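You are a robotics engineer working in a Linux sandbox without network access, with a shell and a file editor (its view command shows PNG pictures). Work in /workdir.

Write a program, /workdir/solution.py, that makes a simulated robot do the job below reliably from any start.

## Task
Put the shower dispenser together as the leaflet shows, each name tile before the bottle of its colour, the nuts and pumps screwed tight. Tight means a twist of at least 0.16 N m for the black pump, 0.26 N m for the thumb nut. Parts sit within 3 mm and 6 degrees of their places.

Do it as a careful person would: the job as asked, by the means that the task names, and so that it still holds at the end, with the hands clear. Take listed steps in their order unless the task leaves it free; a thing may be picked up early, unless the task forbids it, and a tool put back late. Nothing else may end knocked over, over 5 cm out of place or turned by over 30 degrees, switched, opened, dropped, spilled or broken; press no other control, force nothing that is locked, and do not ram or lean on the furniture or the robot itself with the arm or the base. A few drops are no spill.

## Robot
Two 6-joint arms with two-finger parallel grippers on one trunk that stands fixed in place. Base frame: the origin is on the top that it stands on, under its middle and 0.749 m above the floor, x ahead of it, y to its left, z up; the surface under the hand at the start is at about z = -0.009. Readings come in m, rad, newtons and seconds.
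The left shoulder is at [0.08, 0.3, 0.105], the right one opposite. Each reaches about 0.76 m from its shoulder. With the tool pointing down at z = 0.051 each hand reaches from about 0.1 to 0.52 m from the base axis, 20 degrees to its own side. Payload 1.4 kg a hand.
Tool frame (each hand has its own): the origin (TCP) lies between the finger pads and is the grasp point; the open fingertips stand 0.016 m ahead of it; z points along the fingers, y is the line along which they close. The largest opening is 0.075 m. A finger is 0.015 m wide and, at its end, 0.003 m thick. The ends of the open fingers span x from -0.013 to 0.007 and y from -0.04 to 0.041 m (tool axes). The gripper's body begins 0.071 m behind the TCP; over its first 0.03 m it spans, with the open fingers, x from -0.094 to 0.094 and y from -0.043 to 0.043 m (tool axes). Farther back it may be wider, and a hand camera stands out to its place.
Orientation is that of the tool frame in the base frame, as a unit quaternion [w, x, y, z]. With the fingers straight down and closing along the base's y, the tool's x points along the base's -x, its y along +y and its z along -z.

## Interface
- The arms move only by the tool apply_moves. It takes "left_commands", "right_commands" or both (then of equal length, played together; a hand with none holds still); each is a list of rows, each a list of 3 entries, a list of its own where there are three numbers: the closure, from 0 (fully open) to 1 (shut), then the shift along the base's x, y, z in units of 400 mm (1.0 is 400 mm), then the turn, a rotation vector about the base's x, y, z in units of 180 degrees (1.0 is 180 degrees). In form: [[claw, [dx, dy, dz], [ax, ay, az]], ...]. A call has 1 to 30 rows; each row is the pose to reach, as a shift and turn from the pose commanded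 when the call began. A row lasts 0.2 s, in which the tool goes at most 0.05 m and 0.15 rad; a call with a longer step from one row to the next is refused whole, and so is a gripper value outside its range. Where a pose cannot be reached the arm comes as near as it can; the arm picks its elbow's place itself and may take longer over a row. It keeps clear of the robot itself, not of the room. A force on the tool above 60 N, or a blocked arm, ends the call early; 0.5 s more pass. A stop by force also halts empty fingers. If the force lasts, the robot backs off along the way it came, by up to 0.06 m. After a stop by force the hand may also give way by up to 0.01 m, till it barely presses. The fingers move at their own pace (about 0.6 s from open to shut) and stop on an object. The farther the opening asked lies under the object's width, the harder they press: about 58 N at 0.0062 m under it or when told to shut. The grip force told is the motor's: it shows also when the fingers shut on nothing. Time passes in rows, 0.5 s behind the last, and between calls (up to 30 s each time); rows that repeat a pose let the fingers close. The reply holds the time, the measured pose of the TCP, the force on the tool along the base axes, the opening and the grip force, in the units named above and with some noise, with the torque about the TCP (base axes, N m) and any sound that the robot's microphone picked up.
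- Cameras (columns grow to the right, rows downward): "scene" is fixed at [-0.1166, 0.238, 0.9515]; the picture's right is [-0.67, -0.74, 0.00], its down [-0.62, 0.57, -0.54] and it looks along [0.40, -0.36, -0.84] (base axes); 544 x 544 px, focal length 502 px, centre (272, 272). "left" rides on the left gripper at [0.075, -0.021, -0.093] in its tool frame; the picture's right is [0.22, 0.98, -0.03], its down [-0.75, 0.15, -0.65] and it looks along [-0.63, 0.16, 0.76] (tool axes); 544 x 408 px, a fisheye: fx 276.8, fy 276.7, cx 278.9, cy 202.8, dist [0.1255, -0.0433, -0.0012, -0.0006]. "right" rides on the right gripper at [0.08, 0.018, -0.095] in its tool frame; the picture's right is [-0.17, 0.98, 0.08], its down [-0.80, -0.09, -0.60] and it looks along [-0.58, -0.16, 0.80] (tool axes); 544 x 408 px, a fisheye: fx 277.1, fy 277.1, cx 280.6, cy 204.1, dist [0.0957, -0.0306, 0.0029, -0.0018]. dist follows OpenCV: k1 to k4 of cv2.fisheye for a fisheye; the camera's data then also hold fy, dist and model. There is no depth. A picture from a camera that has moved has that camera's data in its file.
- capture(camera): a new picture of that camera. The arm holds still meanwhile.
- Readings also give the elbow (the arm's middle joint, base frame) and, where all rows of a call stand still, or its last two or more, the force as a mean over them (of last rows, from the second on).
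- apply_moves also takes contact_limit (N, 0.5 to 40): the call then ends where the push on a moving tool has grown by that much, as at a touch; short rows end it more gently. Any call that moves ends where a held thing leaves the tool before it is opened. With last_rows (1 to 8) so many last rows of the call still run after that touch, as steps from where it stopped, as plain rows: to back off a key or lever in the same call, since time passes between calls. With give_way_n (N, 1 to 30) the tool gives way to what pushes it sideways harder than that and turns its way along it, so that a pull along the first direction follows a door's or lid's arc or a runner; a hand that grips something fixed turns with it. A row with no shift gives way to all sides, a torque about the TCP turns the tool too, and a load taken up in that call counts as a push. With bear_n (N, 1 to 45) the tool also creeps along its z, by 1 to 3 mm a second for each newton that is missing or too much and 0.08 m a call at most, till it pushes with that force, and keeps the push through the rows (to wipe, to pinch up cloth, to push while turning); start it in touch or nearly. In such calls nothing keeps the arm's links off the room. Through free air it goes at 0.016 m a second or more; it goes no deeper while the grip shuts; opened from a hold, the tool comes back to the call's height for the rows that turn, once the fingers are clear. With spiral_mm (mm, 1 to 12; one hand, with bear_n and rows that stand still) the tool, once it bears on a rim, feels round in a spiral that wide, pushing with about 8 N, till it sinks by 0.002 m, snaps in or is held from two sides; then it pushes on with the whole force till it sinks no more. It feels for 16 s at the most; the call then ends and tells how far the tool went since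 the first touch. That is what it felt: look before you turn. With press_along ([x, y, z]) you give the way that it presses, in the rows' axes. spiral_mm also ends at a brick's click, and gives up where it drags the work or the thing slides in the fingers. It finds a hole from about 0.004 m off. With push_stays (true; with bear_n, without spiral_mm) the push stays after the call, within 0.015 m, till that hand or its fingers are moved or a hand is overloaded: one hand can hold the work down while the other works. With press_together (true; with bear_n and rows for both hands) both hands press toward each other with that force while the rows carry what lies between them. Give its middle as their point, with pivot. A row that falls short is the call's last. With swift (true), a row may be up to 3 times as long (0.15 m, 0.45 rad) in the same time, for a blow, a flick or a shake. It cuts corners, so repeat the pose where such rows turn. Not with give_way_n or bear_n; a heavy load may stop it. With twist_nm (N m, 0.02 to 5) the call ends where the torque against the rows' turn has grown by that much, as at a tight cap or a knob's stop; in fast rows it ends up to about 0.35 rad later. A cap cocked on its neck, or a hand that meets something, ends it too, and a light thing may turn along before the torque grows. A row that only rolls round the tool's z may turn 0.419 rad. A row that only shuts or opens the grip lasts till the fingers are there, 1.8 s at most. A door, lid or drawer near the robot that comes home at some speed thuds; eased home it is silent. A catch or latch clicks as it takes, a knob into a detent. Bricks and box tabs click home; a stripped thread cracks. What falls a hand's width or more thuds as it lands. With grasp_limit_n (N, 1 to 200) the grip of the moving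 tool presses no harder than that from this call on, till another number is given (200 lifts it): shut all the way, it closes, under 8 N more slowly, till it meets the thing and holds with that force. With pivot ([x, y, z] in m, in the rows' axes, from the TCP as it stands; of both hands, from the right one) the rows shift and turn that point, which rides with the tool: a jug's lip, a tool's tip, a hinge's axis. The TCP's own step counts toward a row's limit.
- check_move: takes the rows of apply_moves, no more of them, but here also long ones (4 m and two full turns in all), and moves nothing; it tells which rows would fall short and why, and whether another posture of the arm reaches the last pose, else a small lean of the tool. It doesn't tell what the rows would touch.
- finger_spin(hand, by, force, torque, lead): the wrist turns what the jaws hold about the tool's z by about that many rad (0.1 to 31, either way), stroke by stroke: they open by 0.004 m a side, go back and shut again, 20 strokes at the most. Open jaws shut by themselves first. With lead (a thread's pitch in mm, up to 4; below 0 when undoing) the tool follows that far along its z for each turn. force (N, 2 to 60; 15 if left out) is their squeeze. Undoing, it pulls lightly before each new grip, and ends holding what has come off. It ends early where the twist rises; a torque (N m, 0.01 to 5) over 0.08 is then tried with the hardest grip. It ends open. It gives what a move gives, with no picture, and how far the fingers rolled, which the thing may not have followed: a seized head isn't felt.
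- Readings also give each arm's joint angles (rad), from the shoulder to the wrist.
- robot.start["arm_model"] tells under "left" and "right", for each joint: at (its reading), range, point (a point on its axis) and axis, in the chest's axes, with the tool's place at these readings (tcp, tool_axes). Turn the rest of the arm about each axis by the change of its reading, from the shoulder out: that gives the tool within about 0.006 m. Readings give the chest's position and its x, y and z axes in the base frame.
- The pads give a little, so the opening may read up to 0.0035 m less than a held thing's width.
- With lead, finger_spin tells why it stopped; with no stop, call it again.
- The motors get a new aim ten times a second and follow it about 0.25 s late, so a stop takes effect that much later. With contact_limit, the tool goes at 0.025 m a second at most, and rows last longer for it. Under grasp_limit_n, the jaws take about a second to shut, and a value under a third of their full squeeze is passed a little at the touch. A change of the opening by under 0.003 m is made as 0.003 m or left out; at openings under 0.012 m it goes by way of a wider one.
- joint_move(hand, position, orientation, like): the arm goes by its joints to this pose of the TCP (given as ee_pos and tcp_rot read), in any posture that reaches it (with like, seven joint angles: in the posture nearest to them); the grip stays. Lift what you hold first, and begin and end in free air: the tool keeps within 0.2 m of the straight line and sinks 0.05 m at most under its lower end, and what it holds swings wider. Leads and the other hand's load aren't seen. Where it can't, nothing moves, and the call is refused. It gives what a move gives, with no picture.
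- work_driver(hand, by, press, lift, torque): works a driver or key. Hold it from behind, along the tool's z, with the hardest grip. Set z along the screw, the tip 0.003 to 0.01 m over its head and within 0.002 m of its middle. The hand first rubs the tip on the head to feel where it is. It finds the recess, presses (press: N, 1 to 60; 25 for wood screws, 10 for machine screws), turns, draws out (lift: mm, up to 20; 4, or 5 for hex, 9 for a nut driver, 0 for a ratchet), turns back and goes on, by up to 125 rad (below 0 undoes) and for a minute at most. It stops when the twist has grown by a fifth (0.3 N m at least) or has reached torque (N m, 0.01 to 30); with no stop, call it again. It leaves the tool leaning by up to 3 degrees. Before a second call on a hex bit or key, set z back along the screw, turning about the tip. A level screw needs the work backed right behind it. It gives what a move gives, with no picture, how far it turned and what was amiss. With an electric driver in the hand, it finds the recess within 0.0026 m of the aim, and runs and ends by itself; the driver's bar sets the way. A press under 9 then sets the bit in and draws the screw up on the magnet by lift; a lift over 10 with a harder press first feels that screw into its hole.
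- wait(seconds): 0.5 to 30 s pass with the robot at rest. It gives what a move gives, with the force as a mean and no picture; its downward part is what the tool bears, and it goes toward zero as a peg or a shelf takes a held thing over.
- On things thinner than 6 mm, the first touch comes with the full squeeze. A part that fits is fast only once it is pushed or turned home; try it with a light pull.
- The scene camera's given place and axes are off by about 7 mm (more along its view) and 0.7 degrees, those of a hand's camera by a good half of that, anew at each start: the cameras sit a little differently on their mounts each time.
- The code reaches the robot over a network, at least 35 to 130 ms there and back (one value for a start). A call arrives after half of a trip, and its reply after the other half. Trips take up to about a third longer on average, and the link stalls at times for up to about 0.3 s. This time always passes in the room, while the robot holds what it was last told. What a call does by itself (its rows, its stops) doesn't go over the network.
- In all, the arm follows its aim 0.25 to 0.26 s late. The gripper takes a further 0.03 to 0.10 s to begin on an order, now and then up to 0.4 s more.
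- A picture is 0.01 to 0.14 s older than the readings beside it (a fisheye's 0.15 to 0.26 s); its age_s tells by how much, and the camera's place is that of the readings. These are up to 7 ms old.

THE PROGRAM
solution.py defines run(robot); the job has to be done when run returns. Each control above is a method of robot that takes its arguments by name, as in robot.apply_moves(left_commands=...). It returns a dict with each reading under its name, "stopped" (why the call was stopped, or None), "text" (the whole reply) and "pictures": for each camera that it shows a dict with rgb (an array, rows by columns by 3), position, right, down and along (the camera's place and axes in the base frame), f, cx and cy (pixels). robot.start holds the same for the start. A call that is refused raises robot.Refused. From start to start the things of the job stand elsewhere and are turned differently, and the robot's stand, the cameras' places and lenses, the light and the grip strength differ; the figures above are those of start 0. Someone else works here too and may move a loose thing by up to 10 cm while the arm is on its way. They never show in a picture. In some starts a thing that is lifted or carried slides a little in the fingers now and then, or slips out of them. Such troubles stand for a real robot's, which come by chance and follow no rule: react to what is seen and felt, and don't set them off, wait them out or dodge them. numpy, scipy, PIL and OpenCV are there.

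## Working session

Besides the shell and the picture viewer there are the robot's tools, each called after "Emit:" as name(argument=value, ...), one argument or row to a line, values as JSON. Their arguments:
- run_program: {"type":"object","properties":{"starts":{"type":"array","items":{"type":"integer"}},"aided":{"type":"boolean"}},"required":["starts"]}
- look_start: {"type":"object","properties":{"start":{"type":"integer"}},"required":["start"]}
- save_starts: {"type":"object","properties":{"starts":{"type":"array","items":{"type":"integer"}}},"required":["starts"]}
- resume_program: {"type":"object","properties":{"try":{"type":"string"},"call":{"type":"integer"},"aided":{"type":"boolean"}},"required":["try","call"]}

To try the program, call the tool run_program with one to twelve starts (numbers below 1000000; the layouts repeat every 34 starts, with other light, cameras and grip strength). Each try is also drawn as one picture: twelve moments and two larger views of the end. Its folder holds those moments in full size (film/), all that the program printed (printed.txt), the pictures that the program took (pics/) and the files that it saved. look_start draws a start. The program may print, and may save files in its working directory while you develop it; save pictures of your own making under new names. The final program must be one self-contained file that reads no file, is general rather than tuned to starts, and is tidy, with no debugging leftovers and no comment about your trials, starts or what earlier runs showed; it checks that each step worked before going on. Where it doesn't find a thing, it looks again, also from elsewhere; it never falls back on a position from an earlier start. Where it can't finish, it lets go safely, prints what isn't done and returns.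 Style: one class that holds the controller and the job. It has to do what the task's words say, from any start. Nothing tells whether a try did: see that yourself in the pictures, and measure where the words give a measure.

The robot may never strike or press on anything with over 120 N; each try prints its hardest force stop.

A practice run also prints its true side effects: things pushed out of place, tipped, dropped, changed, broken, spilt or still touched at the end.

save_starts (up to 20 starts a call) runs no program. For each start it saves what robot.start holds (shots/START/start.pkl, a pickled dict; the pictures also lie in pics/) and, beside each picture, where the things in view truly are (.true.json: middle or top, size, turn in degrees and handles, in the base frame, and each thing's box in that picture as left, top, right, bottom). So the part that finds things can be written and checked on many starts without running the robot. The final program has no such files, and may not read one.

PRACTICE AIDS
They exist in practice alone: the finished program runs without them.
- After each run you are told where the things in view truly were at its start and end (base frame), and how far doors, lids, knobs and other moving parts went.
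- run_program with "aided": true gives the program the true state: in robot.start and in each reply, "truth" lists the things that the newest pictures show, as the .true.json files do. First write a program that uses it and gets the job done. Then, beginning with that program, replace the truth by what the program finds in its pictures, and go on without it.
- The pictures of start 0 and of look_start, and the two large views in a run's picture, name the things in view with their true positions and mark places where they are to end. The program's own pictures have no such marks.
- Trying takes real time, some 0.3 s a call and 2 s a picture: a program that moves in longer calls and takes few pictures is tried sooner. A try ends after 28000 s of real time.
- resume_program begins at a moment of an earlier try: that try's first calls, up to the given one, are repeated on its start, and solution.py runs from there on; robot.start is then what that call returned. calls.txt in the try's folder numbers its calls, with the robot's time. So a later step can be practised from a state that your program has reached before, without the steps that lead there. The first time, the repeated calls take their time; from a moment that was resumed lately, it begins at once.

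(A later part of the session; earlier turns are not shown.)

```bash
cd /workdir && ls src dev && wc -l src/*.py
```

```text
dev:
__pycache__
a.txt
b.txt
ba1.py
ba2.py
ba3.py
ba4.py
cam.py
core.py
ed.py
ex.py
exp.py
fing.pkl
g1.py
g2.py
harness.py
kin.py
meas0.py
meas1.py
meas2.py
mont.py
plot.py
prep.py
sol.py
sol_old.py
t_ba5.py
t_ba6.py
t_cal.py
t_det.py
t_det2.py
t_det3.py
t_det4.py
t_fing.py
t_fing2.py
t_h.py
t_leaf.py
t_nut.py
t_o.py
t_p3.py
t_plan.py
t_plan2.py
t_surv.py
t_surv2.py
t_tube.py

src:
00_geometry.py
10_arm.py
20_shapes.py
25_parts.py
30_vision.py
35_calibration.py
40_finding.py
45_grips.py
50_motion.py
55_paths.py
60_seeing.py
65_planning.py
70_handling.py
80_job.py
  111 src/00_geometry.py
  122 src/10_arm.py
  116 src/20_shapes.py
  102 src/25_parts.py
  147 src/30_vision.py
  133 src/35_calibration.py
  133 src/40_finding.py
   51 src/45_grips.py
  106 src/50_motion.py
   76 src/55_paths.py
  231 src/60_seeing.py
   70 src/65_planning.py
  215 src/70_handling.py
   82 src/80_job.py
 1695 total
```

```bash
cd /workdir && cat src/00*.py src/10*.py src/20*.py src/25*.py
```

```text
"""Assemble the shower dispenser with two soft arms and their hand cameras.

The arms first look over the table and calibrate their joints and cameras on its
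pattern. Parts are found and followed by fitting their outlines to the pictures.
Each part is then taken, carried and fitted in the order of the leaflet: bottles,
locking bar, thumb nuts, pumps, name tiles.

Poses are 4 x 4 matrices in the base frame, with z counted from the table's top;
units are m, rad, N and s.
"""
import functools
import itertools
import math
from types import SimpleNamespace as Record

import cv2
import numpy as np
from scipy.sparse.csgraph import dijkstra
from scipy.spatial.transform import Rotation

X, Y, Z = np.eye(3)
DEG = np.pi / 180


# ---------------------------------------------------------------- geometry

def length(v):
    return np.sqrt(np.sum(np.square(v), axis=-1))


def unit(v):
    return v / (length(v)[..., None] + 1e-12)


def dot(a, b):
    return np.sum(a * b, axis=-1)


def shift(x=0.0, y=0.0, z=0.0):
    """Translation; the arguments may be arrays."""
    offset = np.stack(np.broadcast_arrays(x, y, z), -1)
    pose = np.tile(np.eye(4), offset.shape[:-1] + (1, 1))
    pose[..., :3, 3] = offset
    return pose


def turn(axis, angle):
    """Rotation about the axis "x", "y" or "z"; the angle may be an array."""
    i, j = {"x": (1, 2), "y": (2, 0), "z": (0, 1)}[axis]
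    pose = np.tile(np.eye(4), np.shape(angle) + (1, 1))
    pose[..., i, i] = pose[..., j, j] = np.cos(angle)
    pose[..., j, i] = np.sin(angle)
    pose[..., i, j] = -np.sin(angle)
    return pose


def invert(pose):
    return np.linalg.inv(pose)


def apply(pose, points):
    """Points (n x 3) carried by one pose or by a stack of poses."""
    return points @ pose[..., :3, :3].swapaxes(-1, -2) + pose[..., None, :3, 3]


def nudge(pose, step):
    """The pose shifted by step[:3] and turned about its origin by step[3:]."""
    result = pose.copy()
    result[:3, 3] += step[:3]
    result[:3, :3] = Rotation.from_rotvec(step[3:]).as_matrix() @ pose[:3, :3]
    return result


def gap(start, end):
    """The step for nudge that leads from one pose to another."""
    spin = Rotation.from_matrix(end[:3, :3] @ start[:3, :3].T).as_rotvec()
    return np.r_[end[:3, 3] - start[:3, 3], spin]


def between(start, end, step):
    """Poses on the straight way from start (left out) to end, step (m) or 5 * step (rad) apart at most."""
    whole = gap(start, end)
    count = int(max(length(whole[:3]), length(whole[3:]) / 5) / step) + 1
    return np.array([nudge(start, whole * (n + 1) / count) for n in range(count)])


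def yaw_of(pose):
    return np.arctan2(pose[1, 0], pose[0, 0])


def grid(*axes):
    """Every combination of the given values, one flat array for each axis."""
    return [a.ravel() for a in np.meshgrid(*axes, indexing="ij")]


def shortest_way(roads, is_open):
    """The nodes on the shortest way from node 0 to node 1 by open roads, given their lengths; None if none is found."""
    is_open = functools.cache(lambda a, b, test=is_open: test([a, b]))
    for _ in range(150):
        onward = dijkstra(roads, indices=1, return_predecessors=True)[1]
        way = [0, onward[0]]
        while way[-1] > 1:
            way.append(onward[way[-1]])
        if way[-1] != 1:
            break
        blocked = [(a, b) for a, b in zip(way, way[1:]) if not is_open(a, b)]
        if not blocked:
            return way
        for a, b in blocked:
            roads[a, b] = roads[b, a] = 0
    return None
# ---------------------------------------------------------------- the arms
# Joint angles q: swing, shoulder, elbow, wrist pitch, wrist yaw, roll.
# side is 1 for the left arm and -1 for the right one.

UPPER_ARM, FOREARM, WRIST, ELBOW_BEND = 0.264, 0.2522, 0.074, 0.2402
TCP_FROM_WRIST = np.array([0.044, 0.0, 0.1663])
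JOINT_LOW = np.array([-2.58, -1.53, 0.3, -1.535, -1.5, -2.055])
JOINT_HIGH = np.array([2.58, 2.05, 3.05, 1.535, 1.5, 2.055])
# The widest opening of the fingers, and by how much they open wider than what they take.
FULL_OPENING, SPARE = 0.075, 0.012
# How far a joint's command must lead it to overcome its friction.
DEAD_BAND = np.array([0.6, 1.2, 1.05, 1.35, 1.0, 0.95]) * DEG
STIFFNESS = np.array([80, 80, 80, 40, 10, 10])
JOINT_SETS = np.array(list(itertools.product((0, 1), repeat=6))[1:])
# Expected value and spread of what is calibrated: six joint offsets, four flexes under weight and
# three plays; the camera's shift and turn on its mount; the shift and turn of the arm's base.
JOINT_TRIMS, CAMERA_TRIMS, BASE_TRIMS = np.s_[:13], np.s_[13:19], np.s_[19:]
TRIM_MEAN = np.r_[np.zeros(6), np.array([0.035, 0.03, 0.19, 0.18, 0.09, 0.05, 0.18]) * DEG,
                  np.zeros(6), 0, 0, 0.005, 0, -DEG, 0]
TRIM_SPREAD = np.r_[np.array([0.4, 0.5, 1, 1.7, 1.5, 2.5, 0.015, 0.02, 0.05, 0.07, 0.04, 0.06, 0.1]) * DEG,
                    0.005, 0.003, 0.005, np.full(3, 0.25 * DEG), 0.01, 0.004, 0.006, np.array([0.2, 0.4, 0.1]) * DEG]


def linkage(base, q):
    """A point on each joint's axis, these axes, and the tool's pose."""
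    swing, shoulder, elbow, pitch, yaw, roll = np.moveaxis(np.asarray(q, float), -1, 0)
    plane = base @ turn("z", swing)
    out, across, up, origin = np.moveaxis(plane[..., :3, :], -1, 0)
    points = [origin, origin + 0.02 * out]
    for size, angle in ((UPPER_ARM, shoulder), (FOREARM, shoulder + elbow - ELBOW_BEND),
                        (WRIST, shoulder + elbow + pitch)):
        points.append(points[-1] + size * (np.sin(angle)[..., None] * out + np.cos(angle)[..., None] * up))
    wrist = plane @ turn("y", shoulder + elbow + pitch)
    tool = wrist @ turn("x", yaw) @ turn("z", roll)
    tool[..., :3, 3] = points[-1] + tool[..., :3, :3] @ TCP_FROM_WRIST
    axes = [up, across, across, across, wrist[..., :3, 0], tool[..., :3, 2]]
    return np.stack(points + points[-1:], -2), np.stack(axes, -2), tool


def tool_pose(base, q):
    return linkage(base, q)[2]


def joint_angles(base, tool):
    """Inverse kinematics, elbow up; NaN where the pose is too far away."""
    tool = invert(base) @ tool
    wrist = tool[..., :3, 3] - tool[..., :3, :3] @ TCP_FROM_WRIST
    swing = np.arctan2(wrist[..., 1], wrist[..., 0])
    local = turn("z", -swing) @ tool
    slope = np.arctan2(local[..., 0, 2], local[..., 2, 2]) % (2 * np.pi)
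    out = length(wrist[..., :2]) - 0.02 - WRIST * np.sin(slope)
    up = wrist[..., 2] - WRIST * np.cos(slope)
    cosine = (out ** 2 + up ** 2 - UPPER_ARM ** 2 - FOREARM ** 2) / (2 * UPPER_ARM * FOREARM)
    bend = np.arccos(np.where(np.abs(cosine) <= 1, cosine, np.nan))
    shoulder = np.arctan2(out, up) - np.arctan2(FOREARM * np.sin(bend), UPPER_ARM + FOREARM * cosine)
    return np.stack([swing, shoulder, bend + ELBOW_BEND, slope - shoulder - bend - ELBOW_BEND,
                     -np.arcsin(np.clip(local[..., 1, 2], -1, 1)),
                     np.arctan2(local[..., 1, 0], local[..., 1, 1])], -1)


def jacobian(base, q, point):
    """Shift (rows 0-2) and turn (rows 3-5) of a point of the hand for each joint."""
    points, axes, _ = linkage(base, q)
    return np.r_[np.cross(axes, point - points).T, axes.T]


def error_terms(q, heading):
    """Matrix from the joint trims to the true joint angles less the readings."""
    points, axes, tool = linkage(shift(), q)
    masses = np.array([1.47, 0.98, 0.47, 0.4, 0.7])
    centres = np.array([points[1:3].mean(0), points[2:4].mean(0), points[4], points[4] + 0.036 * tool[:3, 2],
                        points[4] + tool[:3, :3] @ [0.005, 0, 0.07]])
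    levers = dot(np.cross(axes, Z), centres[:, None] - points)
    load = 9.81 * masses @ np.tril(levers, 1)
    play = np.diag([-heading, 0, 0, np.tanh(load[3] / 0.1), np.tanh(load[4] / 0.1), 0])
    return np.c_[np.eye(6), np.diag(load)[:, 1:5], play[:, [0, 3, 4]]]


def finger_balls(opening):
    """Balls (x, y, z, radius) that fill the two fingers, in the tool frame."""
    rows = ((0.014, 0.002, (-0.008, -0.002, 0.004)), (0.007, 0.0025, (-0.013, -0.005, 0.003)),
            (-0.002, 0.0035, (-0.02, -0.009, 0.002)), (-0.012, 0.0045, (-0.028, -0.014, 0.001)),
            (-0.024, 0.007, (-0.037, -0.019, -0.001)), (-0.038, 0.01, (-0.048, -0.026, -0.003)),
            (-0.056, 0.014, (-0.07, -0.05, -0.028, -0.006)), (-0.068, 0.009, (-0.092,)))
    return np.array([(x, sign * (opening / 2 + radius), z, radius)
                     for sign in (1, -1) for z, radius, places in rows for x in places])


def hand_balls(side, opening):
    """Balls that fill the fingers, the gripper's body and its camera."""
    plate = [(x, y, -0.084, 0.014) for x in (-0.083, -0.058, -0.033, -0.008) for y in (-0.03, 0, 0.03)]
    motor = [(-0.044, 0, z, 0.033) for z in (-0.11, -0.14, -0.175)]
    stalk = [(x, -0.2 * x * side, -0.122, 0.012) for x in (0, 0.025, 0.05)]
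    return np.r_[finger_balls(opening), plate, motor, stalk, [(0.087, -0.017 * side, -0.108, 0.024)]]


def carry(poses, balls):
    """The balls, once for each pose."""
    return np.dstack([apply(poses, balls[:, :3]), np.tile(balls[:, 3], (len(poses), 1))])


def link_balls(points, axes):
    """Balls that fill the arm from the shoulder to the wrist, in the base frame."""
    shoulder, elbow, knuckle, wrist = (points[..., i, :] for i in range(1, 5))
    crown = elbow + 0.06 * unit(np.cross(knuckle - elbow, axes[..., 1, :]))
    centres = ([shoulder + k * (elbow - shoulder) for k in (0.3, 0.53, 0.76, 1)]
               + [crown + k * (knuckle - crown) for k in (0.15, 0.36, 0.57, 0.78, 1)]
               + [wrist + 0.07 * unit(np.cross(wrist - knuckle, axes[..., 1, :]))])
    centres = np.stack(centres, -2)
    radii = np.array([0.042, 0.042, 0.042, 0.055, 0.055, 0.04, 0.04, 0.04, 0.045, 0.042])
    return np.concatenate([centres, np.broadcast_to(radii[:, None], centres.shape[:-1] + (1,))], -1)


def subdivide(path, step):
    """The joint path, less its start, in steps of at most step (m) and 3 * step (rad) of the tool."""
    steps = []
    for start, end in zip(path, path[1:]):
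        poses = tool_pose(shift(), np.linspace(start, end, 9))
        change = np.diff(poses, axis=0)
        fastest = max(length(change[:, :3, 3]).max(), length(length(change[:, :3, :3])).max() / 18 ** 0.5)
        steps.extend(np.linspace(start, end, int(8.2 * fastest / step) + 2)[1:])
    return np.array(steps)
# ---------------------------------------------------------------- shapes
# A piece is a pair (solids, edges).
# A solid is a row: centre, half sizes, 1 for a cylinder along z or 0 for a box.
# An edge sample is a row: point, tangent (anticlockwise round its face), normal of
# its face, normal of the face beyond, rounding radius, and the colour weights by
# which the inside stands out from the outside (zero if that isn't known).

ANY, DARK, LIGHT, YELLOW = (0, 0, 0), (-0.58, -0.58, -0.58), (0.58, 0.58, 0.58), (0.7, 0.35, -1.05)


def edge_rows(points, tangent, face, beyond, rounding, contrast):
    columns = [np.broadcast_to(c, points.shape) for c in (points, tangent, face, beyond)]
    return np.c_[np.hstack(columns), np.full(len(points), rounding), np.broadcast_to(contrast, points.shape)]


def line(start, end, face, beyond, step, rounding=0.0, contrast=ANY):
    start, end = np.asarray(start, float), np.asarray(end, float)
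    count = max(1, round(length(end - start) / step))
    points = start + (np.arange(count)[:, None] + 0.5) / count * (end - start)
    return edge_rows(points, unit(end - start), face, beyond, rounding, contrast)


def rim(centre, radius, facing=1, contrast=DARK, flat=True, count=16):
    """A circle that faces up or down: a hole in a face (flat) or a cylinder's end."""
    radial = turn("z", np.arange(count) * 2 * np.pi / count)[:, :3, 0]
    points, face, tangent = centre + radius * radial, facing * Z, np.cross(facing * Z, radial)
    edges = edge_rows(points, tangent, face, face if flat else radial, 0, contrast)
    if not flat:
        edges = np.r_[edges, edge_rows(points, -tangent, radial, face, 0, contrast)]
    return np.zeros((0, 7)), edges


def recess(centre, size_x, size_y, step, contrast=DARK):
    """The rim of a rectangular recess in a face that looks up."""
    corners = centre + np.array([(1, 1, 0), (-1, 1, 0), (-1, -1, 0), (1, -1, 0)]) * [size_x / 2, size_y / 2, 0]
    return np.zeros((0, 7)), np.vstack([line(corners[i - 1], corners[i], Z, Z, step, 0, contrast) for i in range(4)])


def box(centre, size, step, rounding=0.0, contrast=ANY):
    half = np.array(size) / 2
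    edges = []
    for face, beyond in itertools.permutations([X, Y, Z, -X, -Y, -Z], 2):
        along = np.cross(face, beyond) * (half - rounding)
        if along.any():
            middle = centre + (face + beyond) * (half - rounding)
            edges.append(line(middle - along, middle + along, face, beyond, step, rounding, contrast))
    return np.array([[*centre, *half, 0]]), np.vstack(edges)


def cylinder(x, y, bottom, top, radius, step, contrast=ANY, ends=(1, -1), count=16):
    low, high = np.array([x, y, bottom]), np.array([x, y, top])
    edges = [line(a, b, 0 * Z, 0 * Z, step, radius, contrast) for a, b in ((low, high), (high, low))]
    edges += [rim(high if end > 0 else low, radius, end, contrast, False, count)[1] for end in ends]
    return np.array([[*(low + high) / 2, radius, radius, (top - bottom) / 2, 1]]), np.vstack(edges)


def make_shape(pieces, scale=1.0):
    solids, edges = (np.vstack(rows) for rows in zip(*pieces))
    solids[:, :6] *= scale
    edges[:, [0, 1, 2, 12]] *= scale
    low, high = (solids[:, :3] - solids[:, 3:6]).min(0), (solids[:, :3] + solids[:, 3:6]).max(0)
    return Record(solids=solids, edges=edges, low=low, high=high, centre=(low + high) / 2,
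                  radius=length(high - low) / 2)


def moved(shape, offset):
    """The shape as a piece of a larger one."""
    return shape.solids + np.r_[offset, np.zeros(4)], shape.edges + np.r_[offset, np.zeros(13)]


def centre_of(thing):
    return thing.pose[:3, :3] @ thing.shape.centre + thing.pose[:3, 3]


def corners_of(thing):
    """The eight corners of each of the thing's solids."""
    signs = np.array(grid(*[(-1, 1)] * 3)).T
    return apply(thing.pose, thing.shape.solids[:, None, :3] + signs * thing.shape.solids[:, None, 3:6])


def distance_to(solids, points):
    """Signed distance of points from the solids."""
    nearest = np.full(len(points), np.inf)
    for solid in solids:
        outside = np.abs(points - solid[:3]) - solid[3:6]
        if solid[6]:
            outside = np.c_[length(points[:, :2] - solid[:2]) - solid[3], outside[:, 2]]
        nearest = np.minimum(nearest, length(np.maximum(outside, 0)) + np.minimum(outside.max(1), 0))
    return nearest


def clearance(balls, thing):
    """For each row of balls (x, y, z, radius), its distance from the thing, if that is under 0.04."""
    shape, distance = thing.shape, np.full(balls.shape[:2], 0.04)
    local = (balls[..., :3] - thing.pose[:3, 3]) @ thing.pose[:3, :3]
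    outside = np.abs(local - shape.centre) - (shape.high - shape.centre)
    near = np.maximum(np.maximum(outside[..., 0], outside[..., 1]), outside[..., 2]) < balls[..., 3] + 0.04
    if near.any():
        distance[near] = distance_to(shape.solids, local[near]) - balls[near, 3]
    return distance.min(1)


def hidden_by(shape, pose, eye, points, margin):
    """Which points the shape, grown by the margin, hides from the eye."""
    origin = (eye - pose[:3, 3]) @ pose[:3, :3] - shape.solids[:, :3]
    ray = ((points - eye) @ pose[:3, :3] + 1e-9)[:, None]
    half = np.maximum(shape.solids[:, 3:6] + margin, 1e-4)
    middle, spread = -origin / ray, np.abs(half / ray)
    enter, leave = (middle - spread).max(-1), (middle + spread).min(-1)
    square = dot(ray[..., :2], ray[..., :2])
    middle = -dot(ray[..., :2], origin[:, :2]) / square
    spread = middle ** 2 - (dot(origin[:, :2], origin[:, :2]) - half[:, 0] ** 2) / square
    spread = np.where(shape.solids[:, 6] > 0, np.sqrt(np.maximum(spread, 0)), np.inf)
    enter, leave = np.maximum(enter, middle - spread), np.minimum(leave, middle + spread)
    reached = np.minimum(leave, enter + 5 * max(margin, 0) / length(ray))
    return ((enter < leave) & (leave > 0) & (reached < 1)).any(1)
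# ---------------------------------------------------------------- the dispenser
# Nominal sizes; one common scale is measured on the stand. The stand's x runs from
# left to right, its y from the name tiles to the bottles. A part's origin is the
# middle of its underside (for a pump, of its collar's).

PITCH, ROW_Y, SLOT_Y, POST_X = 0.075, 0.016, -0.04, 0.13
FLOOR_Z, PLATE_Z, POST_Z, STUD_Z = 0.008, 0.028, 0.114, 0.13
BODY_Z, NECK_Z, BAR_Z, NUT_Z, COLLAR_Z, TUBE_Z, TILE_Z = 0.105, 0.132, 0.006, 0.015, 0.019, -0.085, 0.034
TABLE_SIZE, LEAFLET_SIZE, LEAFLET_SLOPE = (1.3, 0.85), (0.42, 0.3), 60 * DEG
PLACES = (-PITCH, 0, PITCH)
# The range of turns in which a thing's front faces the robot.
FACING = (-165 * DEG, -15 * DEG)
# Where step 2 shows the three bottles, in parts of the leaflet's half width and of its height.
LEAFLET_BOTTLES = np.array([(-0.32, 0.685, 0), (-0.228, 0.675, 0), (-0.135, 0.665, 0)])
# For each kind of thing: how many there are, and what share of its outline must be seen.
STOCK = {"stand": (1, 0.55), "pump holder": (1, 0.2), "tile holder": (1, 0.35), "bar": (1, 0.56),
         "bottle": (3, 0.42), "tile": (3, 0.35), "pump": (3, 0.38), "nut": (2, 0.33)}

# Where the parts come to rest in the stand, in the order of the leaflet.
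SEATS = {"bottle": [(x, ROW_Y, FLOOR_Z) for x in PLACES], "bar": [(0, ROW_Y, POST_Z)],
         "nut": [(x, ROW_Y, 0.1266) for x in (-POST_X, POST_X)], "pump": [(x, ROW_Y, 0.13) for x in (0, -PITCH, PITCH)],
         "tile": [(x, SLOT_Y, 0.016) for x in PLACES]}
THREADS = {"nut": Record(turns=6.9, travel=0.0066, torque=0.26), "pump": Record(turns=1.7, travel=0.005, torque=0.16)}


def pieces_of(kind):
    if kind == "stand":
        pieces = [box((0, 0, PLATE_Z / 2), (0.3, 0.11, PLATE_Z), 0.009)]
        for x in PLACES:
            pieces += [recess((x, ROW_Y, PLATE_Z), 0.0497, 0.0497, 0.0085),
                       recess((x, SLOT_Y, PLATE_Z), 0.0475, 0.0074, 0.008)]
        for x in (-POST_X, POST_X):
            pieces += [cylinder(x, ROW_Y, PLATE_Z, POST_Z, 0.007, 0.01, ends=()),
                       cylinder(x, ROW_Y, POST_Z, STUD_Z, 0.003, 0.005, ends=())]
        return pieces
    if kind == "bottle":
        return [box((0, 0, BODY_Z / 2), (0.0475, 0.0475, BODY_Z), 0.0062, 0.0035),
                cylinder(0, 0, BODY_Z, NECK_Z, 0.0108, 0.0052, ends=()), rim(NECK_Z * Z, 0.0075)]
    if kind == "bar":
        return ([box((0, 0, BAR_Z / 2), (0.29, 0.038, BAR_Z), 0.009)]
                + [rim((x, 0, BAR_Z), 0.0128, contrast=ANY) for x in PLACES]
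                + [rim((x, 0, BAR_Z), 0.004, count=8) for x in (-POST_X, POST_X)])
    if kind == "nut":
        return [cylinder(0, 0, 0.0035, NUT_Z, 0.013, 0.004, YELLOW, count=32), rim(NUT_Z * Z, 0.003, count=10),
                cylinder(0, 0, 0, 0.0035, 0.008, 0.004, YELLOW, (-1,))]
    if kind == "pump":
        return [cylinder(0, 0, 0, COLLAR_Z, 0.0155, 0.004, DARK), cylinder(0, 0, 0.033, 0.046, 0.01, 0.004, DARK),
                cylinder(0, 0, COLLAR_Z, 0.033, 0.0045, 0.014, ends=()),
                cylinder(0, 0, TUBE_Z, 0, 0.0022, 0.005, ANY, (-1,), 6),
                box((0.019, 0, 0.04), (0.022, 0.007, 0.007), 0.005, 0.002, DARK)]
    if kind == "tile":
        return [box((0, 0, TILE_Z / 2), (0.046, 0.006, TILE_Z), 0.003)]
    if kind == "tile holder":
        return [box((0, 0, 0.008), (0.22, 0.05, 0.016), 0.008, contrast=YELLOW)]
    if kind == "pump holder":
        return [box(centre, size, 0.01, contrast=YELLOW) for centre, size in (
            ((0, 0, 0.004), (0.21, 0.08, 0.008)), ((0, 0, 0.095), (0.21, 0.05, 0.01)),
            ((-0.1, 0, 0.05), (0.01, 0.05, 0.1)), ((0.1, 0, 0.05), (0.01, 0.05, 0.1)))]
    if kind == "bar rest":
        return [box((x, 0, 0.006), (0.02, 0.05, 0.012), 1) for x in (-0.09, 0.09)]
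    if kind == "table":
        return [(box((0, 0, -0.02), TABLE_SIZE + (0.04,), 1)[0], recess(0 * Z, *TABLE_SIZE, 0.02, ANY)[1])]
    if kind == "walls":
        return [box(centre, (2, 2, 2), 9) for centre in ((-1.8, 0, 0), (1.75, 0, 0), (0, 1.42, 0))]
    behind = box((0, LEAFLET_SIZE[1] / 2, -0.05), LEAFLET_SIZE + (0.1,), 1)[0]
    return [(behind, recess((0, LEAFLET_SIZE[1] / 2, 0), *LEAFLET_SIZE, 0.01, LIGHT)[1])]


def rests_of(kind, scale):
    """The ways in which a thing may lie on the table, the usual one first."""
    return {
        "bottle": [shift(), shift(z=0.024 * scale) @ turn("y", 90 * DEG)],
        "bar": [shift(z=0.012 * scale), shift()],
        "nut": [shift(), shift(z=0.013 * scale) @ turn("y", 90 * DEG)],
        "pump": [shift(z=0.018 * scale) @ turn("y", -98 * DEG)],
        "tile": [shift(z=0.003 * scale) @ turn("x", 90 * DEG), shift()],
        "pump holder": [shift(), shift(z=0.105 * scale) @ turn("y", 90 * DEG)],
    }.get(kind, [shift()])


def make_thing(kind, pose, scale=1.0, pieces=None):
    """A thing in the room. Once it is fitted, seat is its pose in the stand's frame."""
    return Record(kind=kind, pose=pose, shape=make_shape(pieces or pieces_of(kind), scale), seat=None,
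                  inspected=False, failures=0, turned=0.0, tight=kind not in THREADS)


def hand_of(arm):
    """The gripper, as a thing that hides others."""
    fingers = [box((x, sign * (arm.opening + thick) / 2, z), (0.012 - 2 * x, thick, size), 1) for sign in (1, -1)
               for x, z, thick, size in ((-0.006, 0.008, 0.006, 0.018), (-0.017, -0.014, 0.012, 0.028))]
    return make_thing("robot", arm.tool, pieces=fingers + [box((-0.04, 0, -0.13), (0.092, 0.08, 0.204), 1),
                                                           box((0.05, 0, -0.115), (0.12, 0.07, 0.05), 1)])


def robot_fixtures(arms):
    """The scene camera's pole and the arms' feet."""
    ends = [cylinder(x, 0, bottom, top, radius, 1) for x, bottom, top, radius in (
        (0, 0, 0.065, 0.058), (0, 0, 0.12, 0.044), (-0.155, 0.52, 1, 0.07))]
    foot = [box((0, 0, -0.1), (0.08, 0.204, 0.03), 1), cylinder(0, 0, -0.1, 0.03, 0.05, 1)]
    return [make_thing("robot", shift(), pieces=ends),
            make_thing("robot", shift(z=0.105) @ turn("y", -0.346), pieces=[cylinder(0, 0, 0, 0.46, 0.027, 1)]),
            *(make_thing("robot", arm.base, pieces=foot) for arm in arms)]
```

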